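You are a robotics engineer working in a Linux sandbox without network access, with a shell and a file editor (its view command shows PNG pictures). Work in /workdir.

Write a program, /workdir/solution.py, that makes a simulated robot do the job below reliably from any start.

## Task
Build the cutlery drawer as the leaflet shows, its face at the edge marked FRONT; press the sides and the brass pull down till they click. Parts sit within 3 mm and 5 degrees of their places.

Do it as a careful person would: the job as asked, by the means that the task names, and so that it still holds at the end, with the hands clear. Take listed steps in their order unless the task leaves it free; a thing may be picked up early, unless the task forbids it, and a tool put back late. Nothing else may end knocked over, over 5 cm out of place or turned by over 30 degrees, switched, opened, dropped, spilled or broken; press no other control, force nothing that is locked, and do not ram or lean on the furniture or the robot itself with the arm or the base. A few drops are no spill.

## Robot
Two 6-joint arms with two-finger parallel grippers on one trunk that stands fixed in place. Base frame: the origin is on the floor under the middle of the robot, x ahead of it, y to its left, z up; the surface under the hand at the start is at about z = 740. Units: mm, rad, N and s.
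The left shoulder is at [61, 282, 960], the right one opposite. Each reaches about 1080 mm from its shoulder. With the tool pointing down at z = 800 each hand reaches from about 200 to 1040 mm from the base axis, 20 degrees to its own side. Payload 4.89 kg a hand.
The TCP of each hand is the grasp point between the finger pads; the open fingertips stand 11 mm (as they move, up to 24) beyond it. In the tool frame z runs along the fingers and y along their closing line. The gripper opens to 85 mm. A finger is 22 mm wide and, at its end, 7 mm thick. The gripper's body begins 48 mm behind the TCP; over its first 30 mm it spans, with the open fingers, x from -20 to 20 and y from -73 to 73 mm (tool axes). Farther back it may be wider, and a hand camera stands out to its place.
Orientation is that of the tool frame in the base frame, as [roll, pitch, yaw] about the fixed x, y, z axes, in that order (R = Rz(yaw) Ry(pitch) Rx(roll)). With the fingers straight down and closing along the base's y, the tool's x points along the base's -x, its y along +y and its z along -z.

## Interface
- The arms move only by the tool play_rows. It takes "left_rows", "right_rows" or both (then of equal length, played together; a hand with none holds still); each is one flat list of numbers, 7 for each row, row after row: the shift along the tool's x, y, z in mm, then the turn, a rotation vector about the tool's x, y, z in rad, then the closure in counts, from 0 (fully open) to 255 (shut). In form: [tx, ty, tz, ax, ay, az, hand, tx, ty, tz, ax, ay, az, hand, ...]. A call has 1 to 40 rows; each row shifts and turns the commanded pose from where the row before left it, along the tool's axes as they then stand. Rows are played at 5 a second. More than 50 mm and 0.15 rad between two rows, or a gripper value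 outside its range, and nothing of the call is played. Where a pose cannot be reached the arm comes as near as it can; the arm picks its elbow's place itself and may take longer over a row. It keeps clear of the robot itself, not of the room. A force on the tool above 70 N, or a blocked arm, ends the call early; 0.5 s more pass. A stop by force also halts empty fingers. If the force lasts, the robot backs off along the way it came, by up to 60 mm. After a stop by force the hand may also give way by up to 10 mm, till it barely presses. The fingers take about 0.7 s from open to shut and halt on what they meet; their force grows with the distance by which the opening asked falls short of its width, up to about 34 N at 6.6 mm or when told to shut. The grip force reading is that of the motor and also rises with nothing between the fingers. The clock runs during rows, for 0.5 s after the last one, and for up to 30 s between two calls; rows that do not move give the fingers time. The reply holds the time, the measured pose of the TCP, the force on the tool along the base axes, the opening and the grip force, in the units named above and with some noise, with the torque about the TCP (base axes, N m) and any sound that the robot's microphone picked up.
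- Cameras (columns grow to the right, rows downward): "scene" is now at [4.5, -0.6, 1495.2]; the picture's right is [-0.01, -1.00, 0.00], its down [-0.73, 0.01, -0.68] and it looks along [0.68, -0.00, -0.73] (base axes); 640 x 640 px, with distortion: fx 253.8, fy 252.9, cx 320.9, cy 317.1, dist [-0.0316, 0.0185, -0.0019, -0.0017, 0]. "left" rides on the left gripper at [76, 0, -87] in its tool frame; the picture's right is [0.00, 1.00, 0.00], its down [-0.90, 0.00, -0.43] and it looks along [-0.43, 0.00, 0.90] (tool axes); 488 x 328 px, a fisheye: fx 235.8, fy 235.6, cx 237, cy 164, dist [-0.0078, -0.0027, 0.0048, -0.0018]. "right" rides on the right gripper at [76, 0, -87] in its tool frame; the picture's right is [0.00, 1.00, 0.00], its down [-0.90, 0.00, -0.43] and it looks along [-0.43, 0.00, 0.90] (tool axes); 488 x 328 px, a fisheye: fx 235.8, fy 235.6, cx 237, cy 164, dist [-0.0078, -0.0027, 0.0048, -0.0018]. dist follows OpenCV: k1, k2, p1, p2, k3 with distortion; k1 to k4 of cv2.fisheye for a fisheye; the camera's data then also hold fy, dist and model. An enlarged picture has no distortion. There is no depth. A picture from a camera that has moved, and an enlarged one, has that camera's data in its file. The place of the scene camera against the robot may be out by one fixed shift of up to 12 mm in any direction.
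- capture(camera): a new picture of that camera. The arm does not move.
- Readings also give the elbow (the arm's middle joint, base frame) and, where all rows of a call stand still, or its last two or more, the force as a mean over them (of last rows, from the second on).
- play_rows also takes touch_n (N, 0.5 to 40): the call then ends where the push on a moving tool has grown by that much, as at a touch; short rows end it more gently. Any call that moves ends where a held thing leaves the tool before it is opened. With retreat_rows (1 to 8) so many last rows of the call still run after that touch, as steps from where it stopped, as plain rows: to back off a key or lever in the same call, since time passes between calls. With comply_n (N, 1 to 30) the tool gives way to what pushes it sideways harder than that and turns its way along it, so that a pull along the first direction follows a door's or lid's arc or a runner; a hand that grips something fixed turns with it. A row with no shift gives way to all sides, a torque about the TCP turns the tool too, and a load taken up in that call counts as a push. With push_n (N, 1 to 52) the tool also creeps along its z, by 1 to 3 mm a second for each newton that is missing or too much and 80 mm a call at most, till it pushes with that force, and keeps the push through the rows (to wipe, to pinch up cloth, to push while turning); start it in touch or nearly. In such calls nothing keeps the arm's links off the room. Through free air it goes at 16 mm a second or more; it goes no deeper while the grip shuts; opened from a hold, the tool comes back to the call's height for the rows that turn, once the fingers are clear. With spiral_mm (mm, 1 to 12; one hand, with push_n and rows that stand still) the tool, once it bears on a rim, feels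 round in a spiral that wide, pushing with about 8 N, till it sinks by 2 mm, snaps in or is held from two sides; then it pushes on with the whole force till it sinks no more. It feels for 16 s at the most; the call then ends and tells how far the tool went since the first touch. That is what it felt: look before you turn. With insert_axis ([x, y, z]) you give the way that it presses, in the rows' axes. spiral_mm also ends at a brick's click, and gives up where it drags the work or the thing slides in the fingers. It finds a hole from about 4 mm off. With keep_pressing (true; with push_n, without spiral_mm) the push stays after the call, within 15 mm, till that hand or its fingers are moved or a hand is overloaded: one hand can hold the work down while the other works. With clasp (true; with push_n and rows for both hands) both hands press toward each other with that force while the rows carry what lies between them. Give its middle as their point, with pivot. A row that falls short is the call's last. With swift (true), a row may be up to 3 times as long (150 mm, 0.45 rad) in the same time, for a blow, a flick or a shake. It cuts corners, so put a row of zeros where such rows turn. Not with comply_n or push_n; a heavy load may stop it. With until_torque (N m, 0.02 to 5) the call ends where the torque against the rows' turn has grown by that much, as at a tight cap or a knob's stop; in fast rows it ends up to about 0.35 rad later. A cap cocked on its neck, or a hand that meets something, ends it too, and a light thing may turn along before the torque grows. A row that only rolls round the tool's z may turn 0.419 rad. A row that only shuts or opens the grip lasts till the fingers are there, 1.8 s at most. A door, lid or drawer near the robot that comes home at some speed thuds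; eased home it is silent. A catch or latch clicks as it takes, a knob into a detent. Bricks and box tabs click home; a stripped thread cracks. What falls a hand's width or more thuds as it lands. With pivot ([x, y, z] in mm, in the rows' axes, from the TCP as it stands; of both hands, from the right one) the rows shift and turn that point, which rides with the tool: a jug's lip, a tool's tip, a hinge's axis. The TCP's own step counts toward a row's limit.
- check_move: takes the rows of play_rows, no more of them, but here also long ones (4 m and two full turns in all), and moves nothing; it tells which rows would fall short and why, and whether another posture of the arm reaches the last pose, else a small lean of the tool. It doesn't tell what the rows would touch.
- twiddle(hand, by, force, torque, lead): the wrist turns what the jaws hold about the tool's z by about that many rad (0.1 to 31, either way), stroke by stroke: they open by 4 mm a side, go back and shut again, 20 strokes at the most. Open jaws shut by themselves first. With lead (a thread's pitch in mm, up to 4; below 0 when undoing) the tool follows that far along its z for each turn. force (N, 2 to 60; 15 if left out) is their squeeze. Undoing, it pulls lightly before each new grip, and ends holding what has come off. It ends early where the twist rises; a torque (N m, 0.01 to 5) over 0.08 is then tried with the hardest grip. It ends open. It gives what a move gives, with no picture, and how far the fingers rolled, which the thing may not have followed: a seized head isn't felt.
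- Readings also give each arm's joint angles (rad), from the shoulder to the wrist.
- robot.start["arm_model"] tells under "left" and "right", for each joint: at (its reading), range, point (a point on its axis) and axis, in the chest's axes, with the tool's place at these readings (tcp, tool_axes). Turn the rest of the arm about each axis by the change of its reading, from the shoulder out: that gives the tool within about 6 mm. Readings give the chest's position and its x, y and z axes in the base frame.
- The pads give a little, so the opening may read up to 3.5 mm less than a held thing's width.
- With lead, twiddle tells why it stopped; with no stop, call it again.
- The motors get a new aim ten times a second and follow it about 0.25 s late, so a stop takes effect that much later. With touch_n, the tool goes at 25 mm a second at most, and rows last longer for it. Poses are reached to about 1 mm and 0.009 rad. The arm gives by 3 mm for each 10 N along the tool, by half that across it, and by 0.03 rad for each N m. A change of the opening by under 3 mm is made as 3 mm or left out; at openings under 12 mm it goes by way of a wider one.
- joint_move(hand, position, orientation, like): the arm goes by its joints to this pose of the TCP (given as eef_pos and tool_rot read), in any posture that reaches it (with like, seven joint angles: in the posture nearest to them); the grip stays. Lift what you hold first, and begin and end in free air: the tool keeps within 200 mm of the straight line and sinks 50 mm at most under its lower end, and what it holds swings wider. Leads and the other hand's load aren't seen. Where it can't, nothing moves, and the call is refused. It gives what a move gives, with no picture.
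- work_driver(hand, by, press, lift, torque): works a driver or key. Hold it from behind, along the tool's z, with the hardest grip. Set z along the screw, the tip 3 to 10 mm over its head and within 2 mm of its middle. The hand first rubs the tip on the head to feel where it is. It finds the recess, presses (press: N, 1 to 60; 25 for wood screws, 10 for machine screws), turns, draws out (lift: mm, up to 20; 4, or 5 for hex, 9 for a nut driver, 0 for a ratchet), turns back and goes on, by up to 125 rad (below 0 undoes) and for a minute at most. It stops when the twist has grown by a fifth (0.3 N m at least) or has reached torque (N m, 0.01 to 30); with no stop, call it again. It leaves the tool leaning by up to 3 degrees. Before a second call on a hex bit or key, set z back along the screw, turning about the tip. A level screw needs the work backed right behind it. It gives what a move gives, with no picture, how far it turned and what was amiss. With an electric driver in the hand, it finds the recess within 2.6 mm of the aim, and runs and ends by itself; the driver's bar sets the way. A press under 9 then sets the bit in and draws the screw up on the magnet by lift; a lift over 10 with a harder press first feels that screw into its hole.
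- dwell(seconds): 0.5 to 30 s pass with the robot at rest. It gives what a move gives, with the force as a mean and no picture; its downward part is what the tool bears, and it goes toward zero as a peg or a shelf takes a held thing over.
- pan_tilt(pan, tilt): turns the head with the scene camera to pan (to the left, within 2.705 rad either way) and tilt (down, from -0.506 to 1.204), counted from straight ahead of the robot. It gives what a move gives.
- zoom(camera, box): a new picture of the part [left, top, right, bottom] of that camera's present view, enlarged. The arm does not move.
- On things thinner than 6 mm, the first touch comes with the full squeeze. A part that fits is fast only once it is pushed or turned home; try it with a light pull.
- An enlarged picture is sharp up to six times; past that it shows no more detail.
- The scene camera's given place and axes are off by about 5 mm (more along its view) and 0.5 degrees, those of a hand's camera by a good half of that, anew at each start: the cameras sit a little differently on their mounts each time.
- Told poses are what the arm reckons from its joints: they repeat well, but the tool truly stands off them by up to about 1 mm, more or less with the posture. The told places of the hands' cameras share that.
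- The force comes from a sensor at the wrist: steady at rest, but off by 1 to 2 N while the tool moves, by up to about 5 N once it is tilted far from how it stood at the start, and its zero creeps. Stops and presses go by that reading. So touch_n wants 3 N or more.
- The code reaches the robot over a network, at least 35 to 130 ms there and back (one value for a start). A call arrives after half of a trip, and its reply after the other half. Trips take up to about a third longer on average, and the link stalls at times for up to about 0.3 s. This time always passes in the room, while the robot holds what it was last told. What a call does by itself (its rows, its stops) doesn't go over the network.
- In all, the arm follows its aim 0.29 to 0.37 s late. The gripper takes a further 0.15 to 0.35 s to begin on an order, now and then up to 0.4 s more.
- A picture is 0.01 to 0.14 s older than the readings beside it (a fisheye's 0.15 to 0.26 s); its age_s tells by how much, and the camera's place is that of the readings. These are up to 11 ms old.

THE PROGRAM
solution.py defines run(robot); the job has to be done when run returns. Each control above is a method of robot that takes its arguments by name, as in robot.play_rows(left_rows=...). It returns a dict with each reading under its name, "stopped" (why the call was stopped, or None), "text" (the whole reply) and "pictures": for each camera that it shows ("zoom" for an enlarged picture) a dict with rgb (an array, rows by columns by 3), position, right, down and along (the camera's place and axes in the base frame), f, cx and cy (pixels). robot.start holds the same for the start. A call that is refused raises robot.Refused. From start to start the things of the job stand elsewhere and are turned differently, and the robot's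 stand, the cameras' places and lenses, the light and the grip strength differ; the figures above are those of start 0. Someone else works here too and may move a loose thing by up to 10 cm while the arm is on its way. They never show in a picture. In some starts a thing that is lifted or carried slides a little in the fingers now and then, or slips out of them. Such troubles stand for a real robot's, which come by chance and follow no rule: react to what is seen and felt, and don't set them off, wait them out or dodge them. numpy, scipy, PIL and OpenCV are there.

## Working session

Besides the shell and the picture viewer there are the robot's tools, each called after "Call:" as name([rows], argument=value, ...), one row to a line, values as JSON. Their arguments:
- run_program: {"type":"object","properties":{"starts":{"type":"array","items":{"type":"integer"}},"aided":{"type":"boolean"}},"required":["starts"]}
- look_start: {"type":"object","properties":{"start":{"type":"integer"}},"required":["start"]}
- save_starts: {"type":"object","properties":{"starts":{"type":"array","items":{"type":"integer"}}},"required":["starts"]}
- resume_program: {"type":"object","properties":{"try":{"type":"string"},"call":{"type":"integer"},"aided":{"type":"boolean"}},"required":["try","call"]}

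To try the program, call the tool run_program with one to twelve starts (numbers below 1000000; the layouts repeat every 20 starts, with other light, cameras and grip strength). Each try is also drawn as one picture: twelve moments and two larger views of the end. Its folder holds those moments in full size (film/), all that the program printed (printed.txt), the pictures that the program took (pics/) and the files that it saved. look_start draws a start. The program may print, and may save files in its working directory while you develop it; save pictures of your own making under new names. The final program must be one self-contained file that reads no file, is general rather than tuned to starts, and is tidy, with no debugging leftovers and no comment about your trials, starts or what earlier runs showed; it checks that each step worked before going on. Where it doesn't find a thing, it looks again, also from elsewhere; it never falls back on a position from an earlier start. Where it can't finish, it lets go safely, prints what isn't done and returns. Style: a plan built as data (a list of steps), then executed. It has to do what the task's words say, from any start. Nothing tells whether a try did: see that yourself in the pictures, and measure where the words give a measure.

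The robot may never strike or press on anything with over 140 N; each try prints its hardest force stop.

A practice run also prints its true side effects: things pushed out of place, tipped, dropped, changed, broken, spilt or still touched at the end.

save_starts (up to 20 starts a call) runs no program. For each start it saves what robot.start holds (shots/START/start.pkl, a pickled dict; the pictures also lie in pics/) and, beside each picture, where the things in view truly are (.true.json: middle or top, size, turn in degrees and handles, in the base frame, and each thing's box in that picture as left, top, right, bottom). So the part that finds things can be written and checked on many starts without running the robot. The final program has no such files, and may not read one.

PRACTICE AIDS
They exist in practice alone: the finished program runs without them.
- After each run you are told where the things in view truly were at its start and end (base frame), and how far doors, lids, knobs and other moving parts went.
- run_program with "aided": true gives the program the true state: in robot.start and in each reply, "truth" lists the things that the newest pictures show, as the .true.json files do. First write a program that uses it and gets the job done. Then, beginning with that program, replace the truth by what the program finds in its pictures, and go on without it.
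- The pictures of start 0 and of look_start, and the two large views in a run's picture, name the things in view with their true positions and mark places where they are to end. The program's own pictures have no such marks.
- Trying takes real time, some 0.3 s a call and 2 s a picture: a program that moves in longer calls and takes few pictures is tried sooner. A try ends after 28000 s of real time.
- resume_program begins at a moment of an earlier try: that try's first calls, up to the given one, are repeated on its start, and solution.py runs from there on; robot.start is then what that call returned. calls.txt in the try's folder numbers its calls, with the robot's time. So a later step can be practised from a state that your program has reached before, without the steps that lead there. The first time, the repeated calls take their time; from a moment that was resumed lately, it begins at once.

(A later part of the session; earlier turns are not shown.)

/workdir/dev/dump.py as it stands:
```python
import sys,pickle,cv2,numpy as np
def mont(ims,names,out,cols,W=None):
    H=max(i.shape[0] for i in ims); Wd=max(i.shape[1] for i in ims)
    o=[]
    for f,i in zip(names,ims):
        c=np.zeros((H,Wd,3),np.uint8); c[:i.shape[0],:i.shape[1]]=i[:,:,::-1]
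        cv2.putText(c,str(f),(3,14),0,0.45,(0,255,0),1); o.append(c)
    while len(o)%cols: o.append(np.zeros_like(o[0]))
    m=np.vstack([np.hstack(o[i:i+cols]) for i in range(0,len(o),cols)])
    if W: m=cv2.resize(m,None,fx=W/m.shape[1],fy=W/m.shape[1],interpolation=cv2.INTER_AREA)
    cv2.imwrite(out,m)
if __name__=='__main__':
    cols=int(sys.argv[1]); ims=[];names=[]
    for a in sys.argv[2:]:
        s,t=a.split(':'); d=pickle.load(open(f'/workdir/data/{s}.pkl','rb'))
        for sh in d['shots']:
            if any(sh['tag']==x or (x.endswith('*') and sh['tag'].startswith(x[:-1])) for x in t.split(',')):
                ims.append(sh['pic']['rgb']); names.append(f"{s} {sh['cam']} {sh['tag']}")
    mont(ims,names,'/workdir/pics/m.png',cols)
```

```bash
cd /workdir && cat src/80_survey* src/90_plan* src/95_run*
```

```text
# ---------------------------------------------------------------------------------------------
# Finding things
# ---------------------------------------------------------------------------------------------

SURE, LIKELY, DOUBTFUL = 0.72, 0.6, 0.48
FLOATING = (12.0, 12.0, 12.0, 0.01, 0.01, 0.06)
CLOSE = (4.0, 4.0, 2.0, 0.03, 0.03, 0.04)
SLIDING = (5.0, 5.0, 0.3, 0.001, 0.001, 0.03)
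SEARCH_ORDER = ("inner front", "back", "face", "till", "right side", "left side", "cross divider",
                "long divider", "short divider", "pull")


def usual_rests(name):
    """How the part stands on the table or in a rack."""
    half = SHAPES[name].half
    return [shift(z=TABLE + floor + half[2]) for floor in (0, RACK_FLOOR)[:1 + (half[1] < 10)]]


def odd_rests(name, floors):
    """How the thing may lie or lean, rolled about its length, at these heights above the table."""
    shape = SHAPES[name]
    rolls = np.arange(4 if len(shape.symmetries) > 2 else 8) * np.pi / 4
    return [shift(z=TABLE + floor - shape.boxes.at(spin(X, roll)).lowest()) @ spin(X, roll)
            for roll in rolls for floor in floors]


def rivals(world, part):
    """The names of the parts, not yet found, that this one may be taken for."""
    return [other.name for other in world.parts
            if other.pose is None and other.name == LOOKALIKES.get(part.name)]


def search(world, part, pictures, rests, spread, region):
    """The best finding of the part in a region of the table, or None."""
    known = world.solids(without=[part]).grown(1.5)
    poses = candidates(pictures, part.shape, rests, spread, known, region, 6)
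    return identify(part.name, poses, pictures, spread, known, rivals(world, part))


def search_upright(world, part, pictures, region):
    return search(world, part, pictures, usual_rests(part.name), RESTING, region)


def search_fallen(world, part, pictures, region, floors=(4,)):
    return search(world, part, pictures, odd_rests(part.name, floors), LEANING, region)


def accept(part, finding, least):
    if finding and finding.score >= least:
        part.pose = upright(part.shape, finding.pose)
    return part.pose is not None


def tiles(cell):
    """Enlarged pictures of the whole table."""
    (front, right), (_, left) = cell.world.table
    return [cell.from_afar(np.array([front + 270, y, TABLE]), 280)
            for y in np.linspace(right + 190, left - 190, 5)]


def sweep(cell):
    """Pictures from the hands, of one piece of the table after the other."""
    for x, y in ((780, 350), (780, -350), (1000, -380), (1000, 380), (560, 400), (560, 0),
                 (560, -400), (950, 0), (850, -600), (850, 600)):
        place = np.array([x, y, TABLE])
        picture = cell.view(cell.nearest(place)[0], place, 330)
        if picture:
            yield picture


def ink(picture, pose, known):
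    """The shares of print and of hidden spots on the strip where the word FRONT would be."""
    points = carry(pose, np.mgrid[-70:70:1.0, -105:-65:1.0, 6:7].transpose(1, 2, 3, 0)[:, :, 0])
    pixels = picture.project(points)
    hidden = (known + picture.arms.grown(4)).hide(picture.eye, points.reshape(-1, 3))
    seen = picture.shows(pixels) & ~hidden.reshape(points.shape[:2])
    light = picture.sample(picture.smooth.mean(2), pixels)
    ground = cv2.morphologyEx(light, cv2.MORPH_CLOSE, np.ones((11, 11), np.uint8))
    return np.mean(seen & (light < 0.87 * ground)), np.mean(~seen)


def turn_to_front(world, pictures):
    """Turn the bottom's frame so that the printed edge is its front; returns whether the print
    itself was seen."""
    known = world.solids(without=[world.bottom]).grown(5)
    poses = [world.bottom.pose, end_for_end(world.bottom.pose)]
    shares = np.array([np.mean([ink(picture, pose, known) for picture in pictures], 0)
                       for pose in poses])
    world.bottom.pose = poses[np.argmax(shares @ (1, 0.01))]
    return shares[:, 0].max() > 0.015


def calibrate(cell, far_pictures):
    """Find the bottom, and on it how the cameras sit on their mounts.  Returns the pictures."""
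    world, bottom = cell.world, cell.world.bottom
    finding = search(world, bottom, far_pictures, usual_rests("bottom"), FLOATING, world.table)
    if not accept(bottom, finding, 0.3):
        raise Setback("the drawer's bottom isn't to be seen")
    place = np.r_[bottom.pose[:2, 3], TABLE + bottom.shape.half[2]]
    bottom.pose = shift(*place) @ spin(Z, heading(bottom.pose))
    pictures = []
    for arm in cell.arms:
        for distance, turn in ((330, -0.3), (280, -1.4), (250, 0.9)):
            pictures.append(cell.view(arm, place, distance, arm.sign * turn))
    pictures = [picture for picture in pictures if picture]
    estimate = Estimate(bottom.pose, (15, 15, 0.3, 0.001, 0.001, 0.05))
    near, far = ([Sighting(picture, bottom.shape, estimate, Boxes()) for picture in group]
                 for group in (pictures, far_pictures))
    fit(near, [estimate], (30, 15, 8))
    fit(near, [estimate, *(cell.mounts[side] for side in HANDS)], (8, 4, 2, 1))
    fit(far, [cell.mounts["scene"]], (30, 15, 8, 4, 2, 1))
    if judge(pictures, bottom.shape, estimate.pose, Boxes()).score < 0.3:
        raise Setback("the hands' cameras don't show the drawer's bottom where it seemed to be")
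    bottom.pose = estimate.pose
    return pictures


def find_leaflet(world, picture):
    """The leaflet leans away from the robot; find where its white foot meets the table."""
    half = world.leaflet.shape.half
    rest = shift(z=TABLE + 6) @ spin(X, -0.62) @ shift(z=half[2])
    rim = np.array([(x, 0, -1) for x in np.linspace(-1, 1, 12)]
                   + [(x, 0, z) for x in (-1, 1) for z in np.linspace(-0.9, -0.5, 4)])
    turns = np.array([spin(Z, yaw - np.pi / 2) @ rest for yaw in np.linspace(-0.3, 0.3, 13)])
    (front, right), (rear, left) = world.table
    places = np.mgrid[front + 200:rear:10, right + 250:left - 250:15, 0:1].reshape(3, -1).T
    rates = np.zeros((len(turns), len(places)))
    for (colour, margin), (row, turn) in itertools.product((("white", -8), ("table", 12)),
                                                           enumerate(turns)):
        pixels = picture.project(places[:, None] + carry(turn, rim * (half + margin)))
        rates[row] += picture.sample(np.uint8(picture.colours[colour]), pixels).mean(1)
    row, column = np.unravel_index(rates.argmax(), rates.shape)
    pose = shift(*places[column]) @ turns[row]
    world.leaflet.pose = refine([picture], world.leaflet.shape, pose, RESTING, Boxes(), (12, 6)).pose


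def sunk(world, part, pictures, above):
    """The finding of the part somewhere straight under a pose, or None."""
    known = world.solids(without=[part])
    poses = (raised(squared(above), -drop) for drop in range(0, 200, 5))
    poses = itertools.takewhile(
        lambda pose: clearance(part.shape.boxes.at(pose), known.grown(-3)) > -3, poses)
    poses = sorted(poses, key=lambda pose: -judge(pictures, part.shape, pose, known).score)
    return identify(part.name, poses[:3], pictures, LEANING, known, rivals(world, part))


def search_around(world, part, pictures, near):
    """The best finding of a part that stands, or has fallen, near a pose; or None."""
    region, drawer = world.around(near[:3, 3], 260), world.drawer().boxes.at(world.bottom.pose)
    by_drawer = len(world.built) > 1 and part.shape.hull.at(near).gap(drawer, 150) < 150
    floors = (4, 22, 57, 80) if by_drawer else (4, 22)
    findings = [sunk(world, part, pictures, near), search_upright(world, part, pictures, region),
                search_fallen(world, part, pictures, region, floors)]
    log('   found', [f and (round(f.score, 2), round(f.merit)) for f in findings])
    return likeliest(findings)


def look_for(cell, part, near):
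    """Look for a part near a pose, from more and more sides and each time at the best finding
    so far; returns whether it was found."""
    place, pictures = np.r_[near[:2, 3], TABLE + 20], []
    for choice, turn, least in ((0, 0.0, SURE), (0, 1.3, LIKELY), (1, 0.0, LIKELY),
                                (0, -1.3, DOUBTFUL)):
        arm = cell.nearest(place)[choice]
        picture = cell.view(arm, place, 300, turn)
        if picture:
            close_by = surroundings(place, part.shape.half[0] + 90)
            pictures += [picture, cell.zoom(arm.side, picture, close_by), cell.from_afar(place, 260)]
            finding = search_around(cell.world, part, pictures, near)
            if finding and finding.score > 0.4:
                in_view = np.linalg.norm(finding.pose[:3, 3] - place) < 100
                if accept(part, finding, least if in_view else SURE):
                    return True
                place = finding.pose[:3, 3]
    return False


def find_parts(cell, pictures):
    """Find the missing parts, the plainest first.  What is unsure is looked at from close by."""
    world, more = cell.world, sweep(cell)

    def missing():
        return [part for name in SEARCH_ORDER for part in world.parts
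                if part.name == name and part.pose is None]

    for count in (2, 4, 4):
        pictures = pictures + list(itertools.islice(more, count if missing() else 0))
        for part in missing():
            accept(part, search_upright(world, part, pictures, world.table), SURE)
        for part in missing():
            finding = search_upright(world, part, pictures, world.table)
            if not accept(part, finding, SURE):
                finding = likeliest([finding, search_fallen(world, part, pictures, world.table)])
                if finding and not accept(part, finding, SURE) and finding.score > 0.4:
                    look_for(cell, part, finding.pose)


def rack_goes_on(slot, pictures, known):
    """Whether the pictures show the long edges of a rack at this slot."""
    along = slot.axes[0][:, 0]
    points = slot.centres[0] + RACK_HEIGHT / 2 * Z + np.outer(np.linspace(-50, 50, 12), along)
    edges = Edges(points, np.tile(along, (12, 1)), np.tile(20 * Z, (12, 2, 1)), np.zeros(12, bool))
    clarities = [picture.match(seen, 10)[2] for picture in pictures
                 for seen in [picture.visible(edges, known)] if len(seen.points)]
    return len(clarities) > 0 and np.concatenate(clarities).mean() > 0.6


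def map_racks(world, pictures):
    """Note the racks under the parts, with their empty slots."""
    known = world.solids().grown(12)
    for slot in (rack_slot(part.shape, part.pose) for part in world.loose):
        if not len(slot) or slot.gap(world.bottom.boxes()) < -5:
            continue
        world.racks += slot
        for step in (-20 * slot.axes[0][:, 1], 20 * slot.axes[0][:, 1]):
            beyond = (slot.at(shift(*(count * step))) for count in range(1, 6))
            world.racks += joined(itertools.takewhile(
                lambda empty: rack_goes_on(empty, pictures, known), beyond))


def map_table(world, pictures):
    """Note how far the table's top reaches."""
    xs, ys = np.arange(300.0, 1400.0, 10.0), np.arange(-950.0, 951.0, 10.0)
    spots = np.stack(np.meshgrid(xs, ys, [TABLE], indexing="ij"), -1)[:, :, 0]
    bare = np.zeros(spots.shape[:2], np.uint8)
    for picture in pictures:
        pixels = picture.project(spots)
        bare |= picture.shows(pixels) & picture.sample(np.uint8(picture.colours["table"]), pixels)
    bare = cv2.morphologyEx(bare, cv2.MORPH_OPEN, np.ones((4, 4), np.uint8))
    labels = cv2.connectedComponents(bare)[1]
    top = (labels > 0) & (np.bincount(labels.ravel())[labels] > 400)
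    rows, columns = xs[top.sum(1) > 15], ys[top.sum(0) > 12]
    if min(len(rows), len(columns)) < 40:
        raise Setback("the table isn't to be seen")
    world.table = np.array([[rows[0] + 22, columns[0]], [rows[-1], columns[-1]]])


def survey(cell):
    """Find everything on the table."""
    world = cell.world
    for arm in cell.arms:
        cell.rest(arm)
    whole = cell.from_afar(np.array([750.0, 0.0, TABLE]), 760)
    map_table(world, [whole])
    far_pictures = tiles(cell)
    near_pictures = calibrate(cell, far_pictures)
    map_table(world, [whole])
    find_leaflet(world, whole)
    find_parts(cell, far_pictures + near_pictures[::3])
    turn_to_front(world, near_pictures)
    map_racks(world, far_pictures)


def find(cell, part):
    """Find a part that isn't where it was: first near there, then anywhere."""
    if part.last_pose is None or not look_for(cell, part, part.last_pose):
        for arm in cell.arms:
            cell.rest(arm)
        find_parts(cell, tiles(cell))
    if part.pose is None:
        raise Setback(f"the {part.name} isn't to be seen")


def find_lost(cell):
    for part in cell.world.parts:
        if part.pose is None and part.last_pose is not None:
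            find(cell, part)


def confirm(world, part, pictures, earlier=()):
    """Measure a loose part from close by, and make sure that it is what and where it was."""
    twins = [other for other in world.loose if other.name == LOOKALIKES.get(part.name)]
    known, before = world.solids(without=[part]).grown(1.5), part.pose
    names = [twin.name for twin in twins]
    finding, square = (identify(part.name, [pose], [*earlier, *pictures], spread, known, names)
                       for pose, spread in ((before, CLOSE), (squared(before), RESTING)))
    if square and (not finding or square.score > finding.score - 0.05):
        finding = square
    log('   scores', finding and (round(finding.score, 2), round(judge(pictures, part.shape, finding.pose, known).score, 2)))
    if not finding or judge(pictures, part.shape, finding.pose, known).score < 0.42:
        for unsure in [part] + ([] if finding else twins):
            unsure.lose()
        raise Setback(f"the {part.name} isn't where it was")
    part.pose = nearest_alike(part.shape, finding.pose, before)
    if apart(part.shape, part.pose, before) > 12:
        raise Setback(f"the {part.name} stands otherwise than it seemed")


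def lying(pose):
    """The bottom's pose, laid flat on the table."""
    return shift(*pose[:2, 3], TABLE + SHAPES["bottom"].half[2]) @ spin(Z, heading(pose))


def measure_drawer(world, pictures):
    """Fit the drawer, as far as it is built, to the pictures; search them if it has moved.
    Returns its sightings."""
    shape, before = world.drawer(), lying(world.bottom.pose)
    known = world.solids(without=world.built).grown(3)
    finding = refine(pictures, shape, before, SLIDING, known, (5.0, 2.5, 1.2, 0.8))
    if finding.score < SURE:
        poses = candidates(pictures, shape, usual_rests("bottom"), RESTING, known,
                           world.around(before[:3, 3], 330), 4)
        poses = [lying(pose if pose[:3, 0] @ before[:3, 0] > 0 else end_for_end(pose)) for pose in poses]
        poses += [before @ shift(*way) for way in 12 * np.array([X, -X, Y, -Y])]
        finding = max([finding] + [refine(pictures, shape, pose, SLIDING, known) for pose in poses],
                      key=lambda found: found.score)
    log('   drawer %.2f' % finding.score)
    world.drawer_doubted = finding.score < 0.4
    if world.drawer_doubted:
        raise Setback("the drawer isn't where it was")
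    world.set_drawer(lying(finding.pose))
    estimate = Estimate(world.bottom.pose, SLIDING)
    return [Sighting(picture, shape, estimate, known) for picture in pictures]


def look_at_drawer(cell):
    """Measure the drawer from above, or from afar if no hand gets there; returns the pictures."""
    place = cell.world.bottom.pose[:3, 3]
    views = (cell.view(arm, place, 290) for arm in cell.nearest(place))
    pictures = [next(filter(None, views), None) or cell.from_afar(place, 300)]
    measure_drawer(cell.world, pictures)
    return pictures


def measure_part(world, part, pictures, pivot, spread, starts, drawer):
    """Fit the part, from the best of several changes about the pivot, and then together with
    the drawer's sightings and the cameras' mounts.  Returns how well the pictures bear it out."""
    known, fits = world.solids(without=[part]).grown(0.5), []
    for start in starts:
        estimate = Estimate(pivot @ start @ inverse(pivot) @ part.pose, spread, pivot)
        sightings = [Sighting(picture, part.shape, estimate, known) for picture in pictures]
        fit(sightings, [estimate])
        score = judge(pictures, part.shape, estimate.pose, known).score
        fits.append((score - apart(part.shape, estimate.pose, part.pose) / 800, sightings))
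    rating, sightings = max(fits, key=lambda fitted: fitted[0])
    unknowns = [estimate for sighting in sightings + drawer
                for estimate in (sighting.estimate, sighting.picture.mount)]
    fit(sightings + drawer, list(dict.fromkeys(unknowns)), (1.5, 0.8))
    part.pose = sightings[0].estimate.pose
    if drawer:
        world.set_drawer(level(drawer[0].estimate.pose))
    return rating


# ---------------------------------------------------------------------------------------------
# The leaflet's steps
# ---------------------------------------------------------------------------------------------

@dataclass(eq=False)
class Step:
    """A part and its seat.  The rims are the heights over the seat at which the part enters
    holes or grooves.  It starts down in front of its seat by the lead, to keep it off its
    neighbours.  A part with catches is pressed at these places of its top till it clicks."""
    part: str
    seat: np.ndarray
    rims: tuple
    lead: float = 0.0
    catches: tuple = ()


ACROSS = np.pi / 2
DOWELS = ((0, 0), (-100, 0), (100, 0))
ASSEMBLY = [
    Step("left side", seat("left side", -123, 0, yaw=ACROSS), (9,), catches=DOWELS),
    Step("right side", seat("right side", 123, 0, yaw=ACROSS), (9,), catches=DOWELS),
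    Step("inner front", seat("inner front", 0, -123), (68,)),
    Step("back", seat("back", 0, 123), (68,)),
    Step("cross divider", seat("cross divider", 0, 58), (68,)),
    *(Step("long divider", seat("long divider", x, -32.5, yaw=ACROSS), (68, 45)) for x in LONG_SLOTS),
    *(Step("short divider", seat("short divider", x, 90.5, yaw=ACROSS), (68, 45)) for x in SHORT_SLOTS),
    Step("face", seat("face", 0, -145.2, foot=3), (77, 20), lead=2.5),
    Step("pull", seat("pull", 0, -153.4, foot=82), (16,), catches=((0, 9), (0, 9))),
    Step("till", seat("till", 0, 88, foot=57), (23,), lead=1.5),
]


# ---------------------------------------------------------------------------------------------
# Carrying out the plan
# ---------------------------------------------------------------------------------------------

ATTEMPTS = 12
TOLERANCE = 2.0


def park(cell, part, keep_clear, onward=None):
    """Set the part down out of the way; returns whether there was a way to."""
    transfer = plan_parking(cell.arms, cell.world, part, keep_clear, onward)
    if transfer:
        pick(cell, transfer, part)
        set_down(cell, transfer.arm, transfer.goal)
    return transfer is not None


def pass_on(cell, part, goal):
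    """Get the part from one hand into the other; returns whether there was a way to."""
    handover = plan_handover(cell.arms, cell.world, part, goal)
    if handover:
        hand_over(cell, part, *handover)
    return handover is not None


def draw_out(cell, part):
    """Draw the part to where it is easier to take; returns whether there was a way to."""
    way = None if holder(cell.arms, part) else plan_drag(cell.arms, cell.world, part)
    if way is not None:
        drag(cell, part, top_of(part), way, 8)
        part.lose()
        get_clear(cell)
        find(cell, part)
    return way is not None


def prepare(cell):
    """Clear a site that the arms reach well, bring the bottom there and read its print."""
    world, bottom = cell.world, cell.world.bottom
    find_lost(cell)
    site = plan_site(cell.arms, world, ASSEMBLY)
    log('site', site[:2, 3] - bottom.pose[:2, 3])
    keep_clear = (swept(bottom.shape.boxes, bottom.pose, site).grown(-30)
                  + finished_drawer(ASSEMBLY).at(site))
    hindrances = in_the_way(world, site, ASSEMBLY) + [arm.load for arm in cell.arms if arm.load]
    for part in reversed(dict.fromkeys(hindrances)):
        if not park(cell, part, keep_clear):
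            draw_out(cell, part)
            raise Setback(f"the {part.name} is in the way")
    way = site[:3, 3] - bottom.pose[:3, 3]
    if np.linalg.norm(way) > 10:
        drag(cell, bottom, top_of(bottom) + 60 * unit(way), way, 20)
    pictures = look_at_drawer(cell)
    if not turn_to_front(world, pictures):
        raise Setback("the word FRONT isn't to be seen")
    if apart(bottom.shape, bottom.pose, site) > 35:
        raise Setback("the bottom isn't at its site")


def fetch(cell, part, step):
    """Get the part into a hand that can seat it; returns the transfer that is left to do."""
    world = cell.world
    for _ in range(4):
        goal = world.bottom.pose @ step.seat
        transfer = plan_transfer(cell.arms, world, part, goal)
        if transfer:
            pick(cell, transfer, part)
            return transfer
        drawer = finished_drawer(ASSEMBLY).at(world.bottom.pose)
        if not (park(cell, part, drawer, goal) or pass_on(cell, part, goal)
                or draw_out(cell, part) or park(cell, part, drawer)):
            break
    if not holder(cell.arms, part):
        for doubted in [other for other in world.loose if other.boxes().gap(part.boxes()) < 25]:
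            doubted.lose()
    raise Setback(f"no hand can take the {part.name} to its seat")


def secure(cell, part, step):
    """Press the part home and make sure that it is; returns whether it is."""
    world = cell.world
    seat = inverse(world.bottom.pose) @ nearest_alike(
        part.shape, world.bottom.pose @ step.seat, part.pose)
    for place in step.catches:
        if not cell.link.clicked:
            press(cell, part, place, 50)
    off = inspect(cell, part, seat)
    if step.catches:
        return cell.link.clicked
    if np.hypot(*off[:2]) > TOLERANCE or np.abs(off[3:]).max() > 0.06:
        return False
    if abs(off[2]) < TOLERANCE:
        return True
    part.pose = upright(part.shape, part.pose)
    fingers = gripper_boxes(0).at(press(cell, part, (0, 0), 15))
    return fingers.gap(part.shape.boxes.at(world.bottom.pose @ seat)) < TOLERANCE


def nearly_seated(cell, part, step):
    goal = cell.world.bottom.pose @ step.seat
    off = np.abs(difference(nearest_alike(part.shape, part.pose, goal), goal))
    return not holder(cell.arms, part) and np.all(off < (4, 4, 12, 0.1, 0.1, 0.05))


def build_in(cell, step):
    """Take a part to its seat, unless it is there, and see it home."""
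    world, part = cell.world, cell.world.next_part(step.part)
    if world.drawer_doubted:
        look_at_drawer(cell)
    if cell.link.clicked:
        part.pose = world.bottom.pose @ step.seat
    if not holder(cell.arms, part):
        find_lost(cell)
    if part.pose is None:
        find(cell, part)
    if not (nearly_seated(cell, part, step) and secure(cell, part, step)):
        transfer = fetch(cell, part, step)
        log('transfer', transfer.arm.side, transfer.cost)
        insert(cell, transfer.arm, step, inverse(world.bottom.pose) @ transfer.goal)
        if not secure(cell, part, step):
            raise Setback(f"the {part.name} doesn't go home")
    part.seat = step.seat
    world.set_drawer(world.bottom.pose)


def finish(cell):
    """Set down what is still held, and take the hands away."""
    for arm in cell.arms:
        if arm.load and not park(cell, arm.load, Boxes()):
            raise Setback(f"there is no place to leave the {arm.load.name}")
    get_clear(cell)
    for arm in cell.arms:
        cell.rest(arm)


def persist(cell, action, *arguments):
    """Carry out an action, and after a setback try it again; returns the last setback if all
    attempts fail, else None."""
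    cell.link.clicked, trouble = False, None
    for _ in range(ATTEMPTS):
        try:
            if trouble:
                get_clear(cell)
            action(cell, *arguments)
            return None
        except Setback as setback:
            log('SETBACK', setback)
            trouble = setback
    return trouble


PLAN = [("finding the parts", survey), ("laying out the bottom", prepare),
        *((f"building in the {step.part}", build_in, step) for step in ASSEMBLY)]


def run(robot):
    cell = Cell(robot, [step.part for step in ASSEMBLY])
    for index, (_, action, *arguments) in enumerate(PLAN):
        trouble = persist(cell, action, *arguments)
        if trouble:
            print(f"Given up: {trouble}. Not done: {', '.join(name for name, *_ in PLAN[index:])}.")
            break
    trouble = persist(cell, finish)
    if trouble:
        print(f"The hands aren't clear: {trouble}.")
```

```bash
cd /workdir && cat src/30_pictures* src/40_search*; cat dev/hooks.py dev/hooks2.py dev/common.py dev/snap.py
```

```text
# ---------------------------------------------------------------------------------------------
# Pictures, and the fit of shapes to them
# ---------------------------------------------------------------------------------------------

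TABLE = 740.0
TINTS = {"table": ((-0.2, 0.17), (-0.04, 0.04), (-0.7, 0.4)),
         "pine": ((0.3, 1.25), (0.035, 0.17), (-1.2, 1.2)),
         "walnut": ((0.58, 1.5), (-0.11, 0.035), (-1.9, 0.35)),
         "brass": ((0.9, 2.2), (0.17, 0.6), (-1.6, 0.7)),
         "white": ((0.06, 0.6), (-0.06, 0.06), (0.16, 1.4))}


class Estimate:
    """A pose that is being measured: a prior, and a shift and turn about a pivot's axes whose
    expected sizes are the spread."""

    def __init__(self, prior, spread, pivot=None):
        self.prior, self.spread = prior, np.array(spread, float)
        self.pivot = shift(*prior[:3, 3]) if pivot is None else pivot
        self.change, self.pose = np.zeros(6), prior

    def adjust(self, step):
        self.change = self.change + step
        change = make_pose(self.change[:3], self.change[3:])
        self.pose = self.pivot @ change @ inverse(self.pivot) @ self.prior


class Picture:
    """A picture with its camera, whose told pose the mount corrects, and the arms' boxes."""

    def __init__(self, data, mount, arms):
        self.rgb, self.mount, self.arms = data["rgb"], mount, arms
        self.told = np.eye(4)
        self.told[:3] = np.column_stack([data[k] for k in ("right", "down", "along", "position")])
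        self.focal = np.array([data["f"], data.get("fy", data["f"])])
        self.centre = np.array([data["cx"], data["cy"]]) - 0.5
        self.fisheye = data["dist"] if data.get("model") == "fisheye" else None
        self.size = np.array(self.rgb.shape[1::-1])

    @property
    def pose(self):
        return self.told @ self.mount.pose

    @property
    def eye(self):
        return self.pose[:3, 3]

    def project(self, points):
        local = carry(inverse(self.pose), points)
        if self.fisheye is None:
            return self.centre + self.focal * local[..., :2] / np.maximum(local[..., 2:], 1.0)
        radius = np.hypot(local[..., :1], local[..., 1:2]) + 1e-9
        angle = np.arctan2(radius, local[..., 2:])
        bent = angle * np.polyval([*self.fisheye[::-1], 1], np.minimum(angle, 1.3) ** 2)
        return self.centre + self.focal * local[..., :2] * bent / radius

    def rays(self, pixels):
        flat = (pixels - self.centre) / self.focal
        depth = np.ones(flat.shape[:-1] + (1,))
        if self.fisheye is not None:
            angle = np.linalg.norm(flat, axis=-1, keepdims=True) + 1e-9
            depth = angle / np.tan(angle)
        return unit(np.concatenate([flat, depth], -1)) @ self.pose[:3, :3].T

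    def shows(self, pixels, margin=4):
        u, v = pixels[..., 0], pixels[..., 1]
        width, height = self.size - 1 - margin
        inside = (u > margin) & (u < width) & (v > margin) & (v < height)
        if self.fisheye is None:
            return inside
        return inside & (np.hypot(u - self.centre[0], v - self.centre[1]) < self.focal[0] - margin)

    def scale(self, points):
        """Pixels for each mm at these points."""
        local = carry(inverse(self.pose), points)
        distance = local[..., 2] if self.fisheye is None else np.linalg.norm(local, axis=-1)
        return self.focal[0] / np.maximum(distance, 20.0)

    @staticmethod
    def sample(image, pixels):
        """The image at rows of pixels."""
        return cv2.remap(image, pixels.astype(np.float32), None, cv2.INTER_LINEAR,
                         borderMode=cv2.BORDER_REPLICATE)

    @cached_property
    def smooth(self):
        return cv2.GaussianBlur(self.rgb.astype(np.float32), (0, 0), 0.8)

    @cached_property
    def slopes(self):
        """The structure tensor (xx, xy, yy) of the colours, and the brightness."""
        dx, dy = (cv2.Sobel(self.smooth, -1, *order, scale=1 / 8) for order in ((1, 0), (0, 1)))
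        return np.dstack([(dx * dx).mean(2), (dx * dy).mean(2), (dy * dy).mean(2),
                          self.smooth.mean(2)])

    @cached_property
    def grain(self):
        """The contrast that mere noise has in this picture."""
        xx, _, yy, brightness = cv2.split(self.slopes[::3, ::3])
        return np.percentile((np.sqrt(xx + yy) / (brightness + 40))[brightness > 50], 40)

    @cached_property
    def colours(self):
        """A mask for each colour.  The cameras' white balance varies, so a pixel's warmth,
        greenness and lightness are counted from those of the blue table."""
        red, green, blue = cv2.split(np.log(self.smooth + 6))
        tints = cv2.merge([red - blue, green - (red + blue) / 2, (red + green + blue) / 3])
        spots = np.mgrid[450:1100:10, -650:650:10, TABLE:TABLE + 1].reshape(3, -1).T
        pixels = self.project(spots)
        seen = tints[tuple(pixels[self.shows(pixels)].astype(int).T[::-1])]
        seen = seen[seen[:, 2] > 3.9] if np.any(seen[:, 2] > 3.9) else tints.reshape(-1, 3)
        table = np.median(seen[seen[:, 0] < np.percentile(seen[:, 0], 15) + 0.12], 0)
        return {colour: cv2.inRange(tints, *(np.array(bounds).T + table)) > 0
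                for colour, bounds in TINTS.items()}

    @cached_property
    def ridges(self):
        """The pixels on thin edges, the direction across each, and for each of eight directions
        the distance from every pixel to the nearest edge that runs so."""
        xx, xy, yy, brightness = np.moveaxis(cv2.GaussianBlur(self.slopes, (0, 0), 0.7), 2, 0)
        contrast = np.sqrt(np.hypot(xx - yy, 2 * xy)) / (brightness + 40)
        angle = np.arctan2(2 * xy, xx - yy) / 2
        across = np.dstack([np.cos(angle), np.sin(angle)])
        pixels = np.dstack(np.meshgrid(*map(np.arange, self.size)))
        on_edge = contrast > 0.008 + 1.6 * self.grain
        for side in (-1, 1):
            on_edge &= contrast >= self.sample(contrast, pixels + side * across)
        near = [np.abs(wrap(2 * angle - k * np.pi / 4)) < 0.75 for k in range(8)]
        distances = [cv2.distanceTransform(np.uint8(~(on_edge & n)), cv2.DIST_L2, 3) for n in near]
        return pixels[on_edge], across[on_edge], np.array(distances)

    def depths(self, boxes):
        """For every pixel, how far away the nearest of the boxes or the arms is."""
        pixels = np.dstack(np.meshgrid(*(np.arange(2, n + 2, 4) for n in self.size)))
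        depths = (boxes + self.arms).depths(self.eye, self.rays(pixels).reshape(-1, 3))
        depths = np.float32(np.minimum(depths, 1e4)).reshape(pixels.shape[:2])
        return cv2.erode(depths, np.ones((3, 3), np.uint8)).repeat(4, 0).repeat(4, 1)

    def on_level(self, pixels, heights):
        """The points at these heights that the pixels show."""
        rays = self.rays(pixels)
        return self.eye + rays * (heights - self.eye[2]) / np.minimum(rays[..., 2:], -0.05)

    def visible(self, edges, blockers):
        """The edge points that this picture should show."""
        toward = unit(self.eye - edges.points)
        widths = (edges.normals @ toward[..., None]).max((1, 2)) * self.scale(edges.points)
        end_on = np.abs((edges.tangents * toward).sum(1)) > 0.97
        edges = edges[(widths > 2.5) & ~end_on & self.shows(self.project(edges.points))]
        nearer = edges.points + 1.5 * unit(self.eye - edges.points)
        return edges[~(blockers + self.arms).hide(self.eye, nearer)]

    def match(self, edges, reach):
        """Look across each edge point, as far as the reach, for the picture's own edge.

        Gives the direction across, how far along it that edge lies in pixels, and how clear
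        it is, from 0 to 1."""
        pixels = self.project(edges.points)
        along = unit(self.project(edges.points + edges.tangents) - pixels)
        across = np.c_[-along[:, 1], along[:, 0]]
        limit = np.clip(reach * self.scale(edges.points), 1.5, 40)[:, None]
        steps = np.arange(-np.ceil(limit.max()) - 1, np.ceil(limit.max()) + 2)
        line = pixels[:, None] + steps[:, None] * across[:, None]
        xx, xy, yy, brightness = np.moveaxis(
            sum(self.sample(self.slopes, line + k * along[:, None]) for k in (-1, 0, 1)) / 3, 2, 0)
        nx, ny = across[:, :1], across[:, 1:]
        crossing = xx * nx * nx + 2 * xy * nx * ny + yy * ny * ny
        strength = np.sqrt(np.maximum(crossing - 2 * (xx + yy - crossing), 0))
        before, here, after = strength[:, :-2], strength[:, 1:-1], strength[:, 2:]
        contrast = here / (brightness[:, 1:-1] + 40)
        clarity = np.clip((contrast - self.grain) / (0.008 + self.grain), 0, 1)
        clarity *= (here >= before) & (here > after) & (np.abs(steps[1:-1]) <= limit + 0.5)
        best = (clarity * contrast ** 0.5 * np.exp(-1.5 * (steps[1:-1] / limit) ** 2)).argmax(1)
        before, here, after, clarity = (values[np.arange(len(best)), best]
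                                        for values in (before, here, after, clarity))
        fraction = 0.5 * (after - before) / np.maximum(2 * here - before - after, 1e-6)
        return across, steps[1:-1][best] + np.clip(fraction, -0.5, 0.5), clarity


@dataclass
class Sighting:
    """A shape that is to be fitted to a picture, with the boxes that may hide it."""
    picture: Picture
    shape: Shape
    estimate: Estimate
    blockers: Boxes

    def visible(self):
        """The edge points to look for, in the shape's own frame."""
        pose = self.estimate.pose
        own = self.shape.boxes.grown(-1.2).at(pose)
        return self.picture.visible(self.shape.edges.at(pose), self.blockers + own).at(inverse(pose))

    def support(self):
        """The visible edge points, and how well the picture bears out each one."""
        edges = self.visible().at(self.estimate.pose)
        if not len(edges.points):
            return edges, np.zeros(0)
        _, offsets, clarity = self.picture.match(edges, 1.0)
        allowed = np.hypot(0.8, 0.45 * self.picture.scale(edges.points))
        return edges, clarity * np.exp(-0.5 * (offsets / allowed) ** 2)

    def equations(self, edges, reach, unknowns):
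        """Weighted rows and right sides of the linear system that moves edges onto edges."""
        picture = self.picture
        edges = edges.at(self.estimate.pose)
        across, offsets, clarity = picture.match(edges, reach)
        pixels, scale = picture.project(edges.points), picture.scale(edges.points)
        slope = np.column_stack([((picture.project(edges.points + 0.1 * axis) - pixels)
                                  * across).sum(1) * 10 for axis in np.eye(3)])
        rows = np.zeros((len(offsets), 6 * len(unknowns)))
        for estimate, pivot, sign in ((self.estimate, self.estimate.pivot, 1),
                                      (picture.mount, picture.told, -1)):
            if estimate in unknowns:
                local = slope @ pivot[:3, :3]
                lever = carry(inverse(pivot), edges.points) - estimate.change[:3]
                first = 6 * unknowns.index(estimate)
                rows[:, first:first + 6] = sign * np.c_[local, np.cross(lever, local)]
        tolerance = np.hypot(0.5, 0.35 * reach * scale)
        weights = np.sqrt(clarity) / (1 + (offsets / tolerance) ** 2) / np.hypot(1.0, 0.6 * scale)
        return rows * weights[:, None], offsets * weights


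def fit(sightings, unknowns, reaches=(3.0, 1.5, 0.8)):
    """Adjust the unknown estimates till the shapes' edges lie on those of the pictures.

    Returns how far each unknown's six numbers may still be off."""
    firmness = 1 / np.concatenate([estimate.spread for estimate in unknowns]) ** 2
    for reach in reaches:
        seen = [(sighting, sighting.visible()) for sighting in sightings]
        for _ in range(3):
            matrix = np.diag(firmness)
            side = -firmness * np.concatenate([estimate.change for estimate in unknowns])
            for sighting, edges in seen:
                if len(edges.points):
                    rows, offsets = sighting.equations(edges, reach, unknowns)
                    matrix += rows.T @ rows
                    side += rows.T @ offsets
            for estimate, step in zip(unknowns, np.linalg.solve(matrix, side).reshape(-1, 6)):
                estimate.adjust(step)
    return np.sqrt(np.diag(np.linalg.inv(matrix))).reshape(-1, 6)


# ---------------------------------------------------------------------------------------------
# The search for a shape whose pose is not known
# ---------------------------------------------------------------------------------------------

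RESTING = (6.0, 6.0, 0.7, 0.004, 0.004, 0.06)
LEANING = (8.0, 8.0, 10.0, 0.12, 0.12, 0.08)
LOOKALIKES = {"inner front": "back", "back": "inner front",
              "left side": "right side", "right side": "left side"}


class Scan:
    """Rates many poses of a shape at once against one picture.  The rest is the shape's pose
    but for its place on the table and its turn about the upright."""

    def __init__(self, picture, depths, shape, rest):
        self.picture, self.depths, self.rest = picture, depths, rest
        self.random = np.random.default_rng(0)
        self.coloured = picture.colours[shape.colour]
        edges, up = shape.edges, rest[2, :3]
        open_above = ~shape.boxes.grown(-1.2).hide(2000 * up, edges.points + 1.5 * up)
        upper = ((unit(edges.normals) @ up).max(1) > 0.4) & open_above
        self.level_edges = edges[upper & (np.abs(edges.tangents @ up) < 0.2)].at(rest)
        self.probes = (edges[self.random.choice(np.flatnonzero(upper), 56)]
                       + edges[self.random.choice(np.flatnonzero(~upper), 32)])
        self.weights = np.r_[np.ones(56), np.full(32, 0.6)]

    def guesses(self, region):
        """Poses that lay one of the shape's upper edges on an edge of the right colour."""
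        picture = self.picture
        pixels, across, _ = picture.ridges
        columns, rows = pixels.T
        patches = cv2.erode(np.uint8(self.coloured), np.ones((3, 3), np.uint8))
        tops = picture.on_level(pixels, self.level_edges.points[:, 2].max())
        wanted = ((cv2.dilate(patches, np.ones((7, 7), np.uint8))[rows, columns] > 0)
                  & (np.linalg.norm(tops - picture.eye, axis=1) < self.depths[rows, columns])
                  & within(region, tops))
        count = min(4 * wanted.sum(), 3000)
        if count < 100:
            return np.zeros((0, 4, 4))
        chosen = self.random.choice(np.flatnonzero(wanted), count)
        edges = self.level_edges[self.random.integers(len(self.level_edges.points), size=count)]
        along = across[chosen] @ [[0, 1], [-1, 0]] * self.random.choice((-1, 1), (count, 1))
        first = picture.on_level(pixels[chosen], edges.points[:, 2:])
        ways = picture.on_level(pixels[chosen] + along, edges.points[:, 2:]) - first
        yaws = np.arctan2(*ways.T[1::-1]) - np.arctan2(*edges.tangents.T[1::-1])
        turns = Rotation.from_rotvec(yaws[:, None] * Z).as_matrix()
        poses = np.tile(self.rest, (count, 1, 1))
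< truncated lines 291-334 >
...gmax())
        rates[np.linalg.norm(marks - marks[chosen[-1]], axis=1) < apart] = 0
    return poses[chosen]


def candidates(pictures, shape, rests, spread, known, region, count):
    """The likeliest poses of the shape in a region of the table."""
    found, ratings = [np.zeros((0, 4, 4))], [np.zeros(0)]
    for picture in pictures:
        depths = picture.depths(known)
        for rest in rests:
            scan = Scan(picture, depths, shape, rest)
            poses = scan.guesses(region)
            rates = scan.rate(poses, 5.0)
            poses = distinct(poses, rates * (rates > 0.42), 8, 12)
            if len(poses):
                poses, rates = scan.climb(poses, spread)
                found.append(poses)
                ratings.append(rates * (rates > 0.42))
    return distinct(np.concatenate(found), np.concatenate(ratings), count, 8)


@dataclass
class Finding:
    """A fitted pose.  The score tells what share of the shape the pictures bear out, the merit
    how much that is in all, and the evidence how much its details speak for it rather than for
    a like one."""
    pose: np.ndarray
    score: float
    merit: float
    evidence: float


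def judge(pictures, shape, pose, known):
    borne_out, total, evidence = 0.0, 12.0, 0.0
    for picture in pictures:
        edges, support = Sighting(picture, shape, Estimate(pose, RESTING), known).support()
        inner = picture.project(edges.points - 2 * unit(edges.normals).sum(1))
        columns, rows = np.clip(inner.astype(int), 0, picture.size - 1).T
        coloured = picture.colours[shape.colour][rows, columns]
        weights = (np.where((unit(edges.normals)[..., 2] > 0.4).any(1), 1.0, 0.35)
                   * np.minimum(picture.scale(edges.points), 1) ** 2)
        borne_out += weights @ (support * (0.5 + 0.5 * coloured))
        total += weights.sum()
        evidence += (weights * (support - 0.45))[edges.details].sum()
    return Finding(pose, borne_out / total, borne_out - 0.33 * total, evidence)


def likeliest(findings):
    """Of the findings that fit about equally well, the one that explains the most; or None."""
    findings = list(filter(None, findings))
    least = max((finding.score for finding in findings), default=0) - 0.1
    return max((finding for finding in findings if finding.score > least),
               key=lambda finding: finding.merit, default=None)


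def refine(pictures, shape, pose, spread, known, reaches=(3.0, 1.5, 0.8)):
    estimate = Estimate(pose, spread)
    fit([Sighting(picture, shape, estimate, known) for picture in pictures], [estimate], reaches)
    return judge(pictures, shape, estimate.pose, known)


def end_for_end(pose):
    """The pose turned by half a turn about whichever of its axes stands upright."""
    return pose @ HALF_TURN["xyz"[np.abs(pose[2, :3]).argmax()]]


def identify(name, poses, pictures, spread, known, rivals):
    """The best of the poses at which the pictures show this part rather than one of its rivals."""
    shape, findings = SHAPES[name], []
    for pose in poses:
        fitted = refine(pictures, shape, pose, spread, known)
        ways = [fitted, judge(pictures, shape, end_for_end(fitted.pose), known)]
        best = max(ways, key=lambda finding: finding.evidence)
        if best is not fitted:
            best = refine(pictures, shape, best.pose, spread, known, (1.5, 0.8))
        others = [judge(pictures, SHAPES[rival], way.pose, known).evidence
                  for rival in rivals for way in ways]
        has_room = shape.boxes.at(best.pose).gap(known) > -7
        if has_room and best.evidence >= max(others, default=-np.inf):
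            findings.append(best)
    return likeliest(findings)


# ---- development hooks (never part of the final program) ----
import time, pickle, traceback
np.set_printoptions(precision=2, suppress=True, linewidth=200)
K6 = np.array([1, 1, 1, 1e3, 1e3, 1e3])
NAMES={'drawer bottom':'bottom','drawer back':'back','drawer face':'face','top till':'till','left drawer side':'left side','right drawer side':'right side','edge pull':'pull'}
LOG = open("log.txt", "w")
def log(*a):
    print(*a, file=LOG, flush=True)
def true_parts(truth):
    out=[]
    for t in truth:
        n=NAMES.get(t['name'],t['name'])
        if n not in SHAPES: continue
        P=shift(*t['centre'])@spin(Z,np.radians(t['yaw']))
        if 'side' in n: P=P@spin(Z,np.pi/2)@shift(z=4.5)
        if n=='face': P=P@shift(y=-11.5,z=0.5)
        if n=='cross divider' and t.get('tilt',0)>60: P=P@spin(X,np.pi/2)
        out.append((n,P,t))
    return out
def err(part, truth):
    es=[difference(part.pose@S,P) for n,P,t in true_parts(truth) if n==part.name for S in (part.shape.symmetries if part.name!='bottom' else [np.eye(4)])]
    return min(es,key=lambda e:np.linalg.norm(e[:3])+50*np.linalg.norm(e[3:])) if es else None
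# ---- tracing ----
CELL = []
def _truth(): return CELL[0].link.readings.get('truth') or []
def _now(): return '%.0f' % CELL[0].link.readings['time_s']
CALLS=[0]
_call = Link.call
def _call2(self, control, **a):
    CALLS[0] += 1
    r = _call(self, control, **a)
    h = r['text'].partition('heard:')[2].strip()
    if h or (r['stopped'] and 'as was asked' not in r['stopped']): log('   call', CALLS[0], control, '|', (r['stopped'] or '')[:90], '| heard', h)
    return r
Link.call = _call2
_init = Cell.__init__
def _init2(self, *a):
    _init(self, *a); CELL.append(self)
Cell.__init__ = _init2
SHOTS = []
_pic = Cell.picture
def _pic2(self, data, camera):
    p = _pic(self, data, camera); p.data, p.cam, p.n = data, camera, CALLS[0]; return p
Cell.picture = _pic2
def trace(name, after=None):
    f = globals()[name]
    @__import__('functools').wraps(f)
    def g(*a, **k):
        log(f'[{_now()}s #{CALLS[0]} cpu{time.process_time():.0f}]', name, *[getattr(x, 'name', None) or getattr(x, 'part', None) or getattr(x, 'side', '') for x in a if not isinstance(x,(Cell,World))])
        r = f(*a, **k)
        if after: after(r, *a)
        return r
    globals()[name] = g
def _e(part):
    e = err(part, _truth()) if part.pose is not None else None
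    return None if e is None else (e * K6).round(1)
def _snap(tag, world, part, pictures):
    pickle.dump(dict(tag=tag, part=world.parts.index(part), last=part.last_pose, truth=_truth(), pics=[(p.data, p.cam, p.mount.pose, (p.arms.centres, p.arms.axes, p.arms.halves)) for p in pictures],
        parts=[(p.name, p.pose, p.seat) for p in world.parts + [world.leaflet]], racks=(world.racks.centres, world.racks.axes, world.racks.halves), table=world.table, tools=[a.pose for a in CELL[0].arms]), open(f'snap_{CALLS[0]:03d}_{tag}.pkl', 'wb'))
_confirm = confirm
def confirm(world, part, pictures, earlier=()):
    b = part.pose; _snap('confirm', world, part, [*earlier, *pictures])
    _confirm(world, part, pictures, earlier)
    log('   confirm', (difference(part.pose, b) * K6).round(1), 'err', _e(part))
_mp = measure_part
def measure_part(world, part, pictures, pivot, spread, starts, drawer):
    b = part.pose; _snap('measure', world, part, pictures)
    r = _mp(world, part, pictures, pivot, spread, starts, drawer)
    e = err(world.bottom, _truth())
    log('   part %.2f' % r, (difference(part.pose, b) * K6).round(1), 'err', _e(part), *(['drawer', (difference(world.bottom.pose, LASTB[0]) * K6).round(1)[[0,1,5]], 'err', None if e is None else e[:3].round(1)] if drawer else []))
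    return r
_sa = search_around
def search_around(world, part, pictures, near):
    keep, part.last_pose = part.last_pose, near; _snap('find', world, part, pictures); part.last_pose = keep
    r = _sa(world, part, pictures, near)
    if r: log('   at', r.pose[:3,3], 'up', r.pose[2,:3], 'err', _e(Part(part.name, r.pose)))
    return r
LASTB=[None]
_md = measure_drawer
def measure_drawer(world, pictures):
    LASTB[0] = world.bottom.pose
    return _md(world, pictures)
for _n in ('survey', 'prepare', 'build_in', 'find', 'look_for', 'pick', 'set_down', 'insert', 'press', 'inspect', 'drag', 'hand_over', 'get_clear', 'park', 'secure'):
    if _n in globals(): trace(_n)
def _state(cell):
    w = cell.world
    return dict(parts=[(p.pose, p.seat, p.last_pose) for p in w.parts + [w.leaflet]], racks=(w.racks.centres, w.racks.axes, w.racks.halves), table=w.table,
        mounts={k: m.pose for k, m in cell.mounts.items()}, closures=[a.closure for a in cell.arms], aims=[a.aim for a in cell.arms], start=START[0])
START = []
_persist = persist
def persist(cell, action, *a):
    index = next((i for i, p in enumerate(PLAN) if p[1] is action and p[2:] == a), len(PLAN))
    log(f'STEP {index} #{CALLS[0]}', a[0].part if a else '')
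    pickle.dump(dict(_state(cell), index=index, calls=CALLS[0]), open(f'state_{index:02d}.pkl', 'wb'))
    return _persist(cell, action, *a)
PLAN = [(n, globals()[f.__name__], *a) for n, f, *a in PLAN]
RESUME, STOP_AT = None, None
_run0 = run
def _run(robot):
    if not RESUME:
        START.append({k: v for k, v in robot.start.items() if k != 'truth'})
        return _run0(robot)
    s = pickle.load(open(f'/workdir/runs/{RESUME[0]}/state_{RESUME[1]:02d}.pkl', 'rb')); START.append(s['start'])
    now = dict(robot.start); robot.start = {**s['start'], **now, 'pictures': s['start']['pictures'], 'arm_model': s['start']['arm_model']}
    cell = Cell(robot, [st.part for st in ASSEMBLY]); w = cell.world; CALLS[0] = s['calls']
    for p, v in zip(w.parts + [w.leaflet], s['parts']): p.pose, p.seat, p.last_pose = v
    w.racks, w.table = Boxes(*s['racks']), s['table']
    for k, m in cell.mounts.items(): m.pose = m.prior = s['mounts'][k]
    for a, c, aim in zip(cell.arms, s['closures'], s['aims']): a.closure, a.aim = c, aim
    for _, action, *a in PLAN[s['index']:STOP_AT]:
        if persist(cell, action, *a): break
def run(robot):
    try:
        _run(robot)
    except Exception:
        log(traceback.format_exc()); print('EXC', traceback.format_exc()[-300:])
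    log('end', _now(), CALLS[0], 'cpu', time.process_time())
import sys,pickle,glob,time,cv2,numpy as np
sys.path.insert(0,'/workdir/dev')
for f in sorted(glob.glob('/workdir/src/[0-9]*.py')): exec(compile(open(f).read(),f,'exec'))
from dump import mont
def log(*a): pass
NAMES={'drawer bottom':'bottom','drawer back':'back','drawer face':'face','top till':'till','left drawer side':'left side','right drawer side':'right side','edge pull':'pull'}
def true_parts(truth):
    out=[]
    for t in truth:
        n=NAMES.get(t['name'],t['name'])
        if n not in SHAPES: continue
        P=shift(*t['centre'])@spin(Z,np.radians(t['yaw']))
        if 'side' in n: P=P@spin(Z,np.pi/2)@shift(z=4.5)
        if n=='face': P=P@shift(y=-11.5,z=0.5)
        if n.endswith('divider'): P[2,3]=round(P[2,3]-0.5)+0.5 if abs(P[2,3]-746)>1 else P[2,3]
        if n.endswith('divider') and abs(t['foot_top_z'][1]-t['foot_top_z'][0]-45)<0.6: P[2,3]=t['foot_top_z'][0]+22.5
        if n=='cross divider' and t.get('tilt',0)>60: P=P@spin(X,np.pi/2)
        out.append((n,P,t))
    return out
def load(s): return pickle.load(open(f'/workdir/data/{s}.pkl','rb'))
def draw(sightings,up=1,img=None):
    pic=sightings[0].picture
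    im=cv2.resize(np.ascontiguousarray(pic.rgb),None,fx=up,fy=up,interpolation=cv2.INTER_CUBIC) if img is None else img
    for s in sightings:
        e,sup=s.support()
        for p,v in zip(s.picture.project(e.points),sup):
            cv2.circle(im,tuple(np.round(((p+0.5)*up-0.5)*16).astype(int)),12,(int(255*(1-v)),int(255*v),0),-1,cv2.LINE_AA,4)
    return im
def sumboxes(l):
    o=Boxes()
    for b in l: o=o+b
    return o
def pics_of(d,mounts):
    out=[]
    for sh in d['shots']:
        g=sumboxes([gripper_boxes(85).grown(1).at(sh['tools'][h]) for h in HANDS])
        p=Picture(sh['pic'],mounts[sh['cam']],g); p.tag=sh['tag']; p.cam=sh['cam']; out.append(p)
    return out
def new_mounts():
    m={h:Estimate(np.eye(4),[1.8,1.8,4.5,.004,.004,.004]) for h in HANDS}
    m['scene']=Estimate(np.eye(4),[10,10,12,.01,.01,.01]); return m
def calibrated(s):
    d=load(s); m=new_mounts(); pics=pics_of(d,m); parts=true_parts(d['truth'])
    B=[P for n,P,t in parts if n=='bottom'][0]
    others=sumboxes([SHAPES[n].boxes.grown(3).at(P) for n,P,t in parts if n!='bottom'])
    e=Estimate(B,[10,10,0.3,.001,.001,.05])
    S=[Sighting(p,SHAPES['bottom'],e,others) for p in pics if p.tag.startswith('bottom')]
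    fit(S,[e,m['left'],m['right']],(8,4,2,1))
    S=[Sighting(p,SHAPES['bottom'],e,others) for p in pics if p.tag.startswith('tile')]
    fit(S,[m['scene']],(30,15,8,4,2,1))
    parts=[(n,e.pose if n=='bottom' else P,t) for n,P,t in parts]
    return d,m,pics,parts
K6=np.array([1,1,1,1e3,1e3,1e3])
np.set_printoptions(precision=2,suppress=True,linewidth=200)
class FakeLink:
    def __init__(s,start): s.readings=dict(start)
def true_world(s):
    d=load(s); link=FakeLink(d['start']); arms=[Arm(link,h) for h in HANDS]
    w=World([st.part for st in ASSEMBLY])
    for n,P,t in true_parts(d['truth']):
        p=[p for p in w.parts if p.name==n and p.pose is None][0]; p.pose=P
    X0,Y0=[p.pose[:2,3]-(0,220) for p in w.parts if p.name=='right side'][0]
    w.leaflet.pose=shift(X0+192,Y0+55,TABLE+6)@spin(Z,-np.pi/2)@spin(X,-0.62)@shift(z=152.5)
    import os
    if os.path.exists('/workdir/data/leaf.pkl'): w.leaflet.pose=pickle.load(open('/workdir/data/leaf.pkl','rb'))[s]
    w.racks=Boxes.spans((X0-66,X0+66,Y0+205,Y0+431,740,762),(X0-150,X0+24,Y0-366,Y0-234,740,762))
    w.table=np.array([[X0-275,Y0-650],[X0+450,Y0+650]])
    return d,arms,w
def load_state(run,index):
    s=pickle.load(open(f'/workdir/runs/{run}/state_{index:02d}.pkl','rb'))
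    link=FakeLink(s['start']); arms=[Arm(link,h) for h in HANDS]
    w=World([st.part for st in ASSEMBLY])
    for p,v in zip(w.parts+[w.leaflet],s['parts']): p.pose,p.seat,p.last_pose=v
    w.racks,w.table=Boxes(*s['racks']),s['table']
    return s,w,arms
def show_world(w):
    for p in w.parts:
        print(f'{p.name:14s}', None if p.pose is None else (p.pose[:3,3].round(1), 'up',p.pose[2,:3].round(2), 'yaw', round(np.degrees(heading(p.pose)),1)), 'built' if p.seat is not None else '')
exec(open('/workdir/dev/common.py').read())
def load_snap(path):
    if not path.startswith('/'):
        r,n=path.split(':'); path=glob.glob(f'/workdir/runs/{r}/snap_{int(n):03d}_*.pkl')[0]
    d=pickle.load(open(path,'rb'))
    w=World([s.part for s in ASSEMBLY])
    for p,(n,pose,seat_) in zip(w.parts+[w.leaflet],d['parts']): p.name,p.pose,p.seat=n,pose,seat_
    w.racks=Boxes(*d['racks']); w.table=d['table']
    pics=[]
    for data,c,m,a in d['pics']:
        p=Picture(data,Estimate(m,SCENE_DRIFT),Boxes(*a)); p.cam=c; p.drifts=c=='scene'; pics.append(p)
    return d,w,w.parts[d['part']],pics
def overlay(w,part,p,up=1,drawer=True):
    S=[Sighting(p,part.shape,Estimate(part.pose,RESTING),w.solids(without=[part]).grown(.5))] if part.pose is not None else []
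    if drawer: S.append(Sighting(p,w.drawer(),Estimate(w.bottom.pose,RESTING),w.solids(without=w.built).grown(3)))
    return draw(S,up)
```

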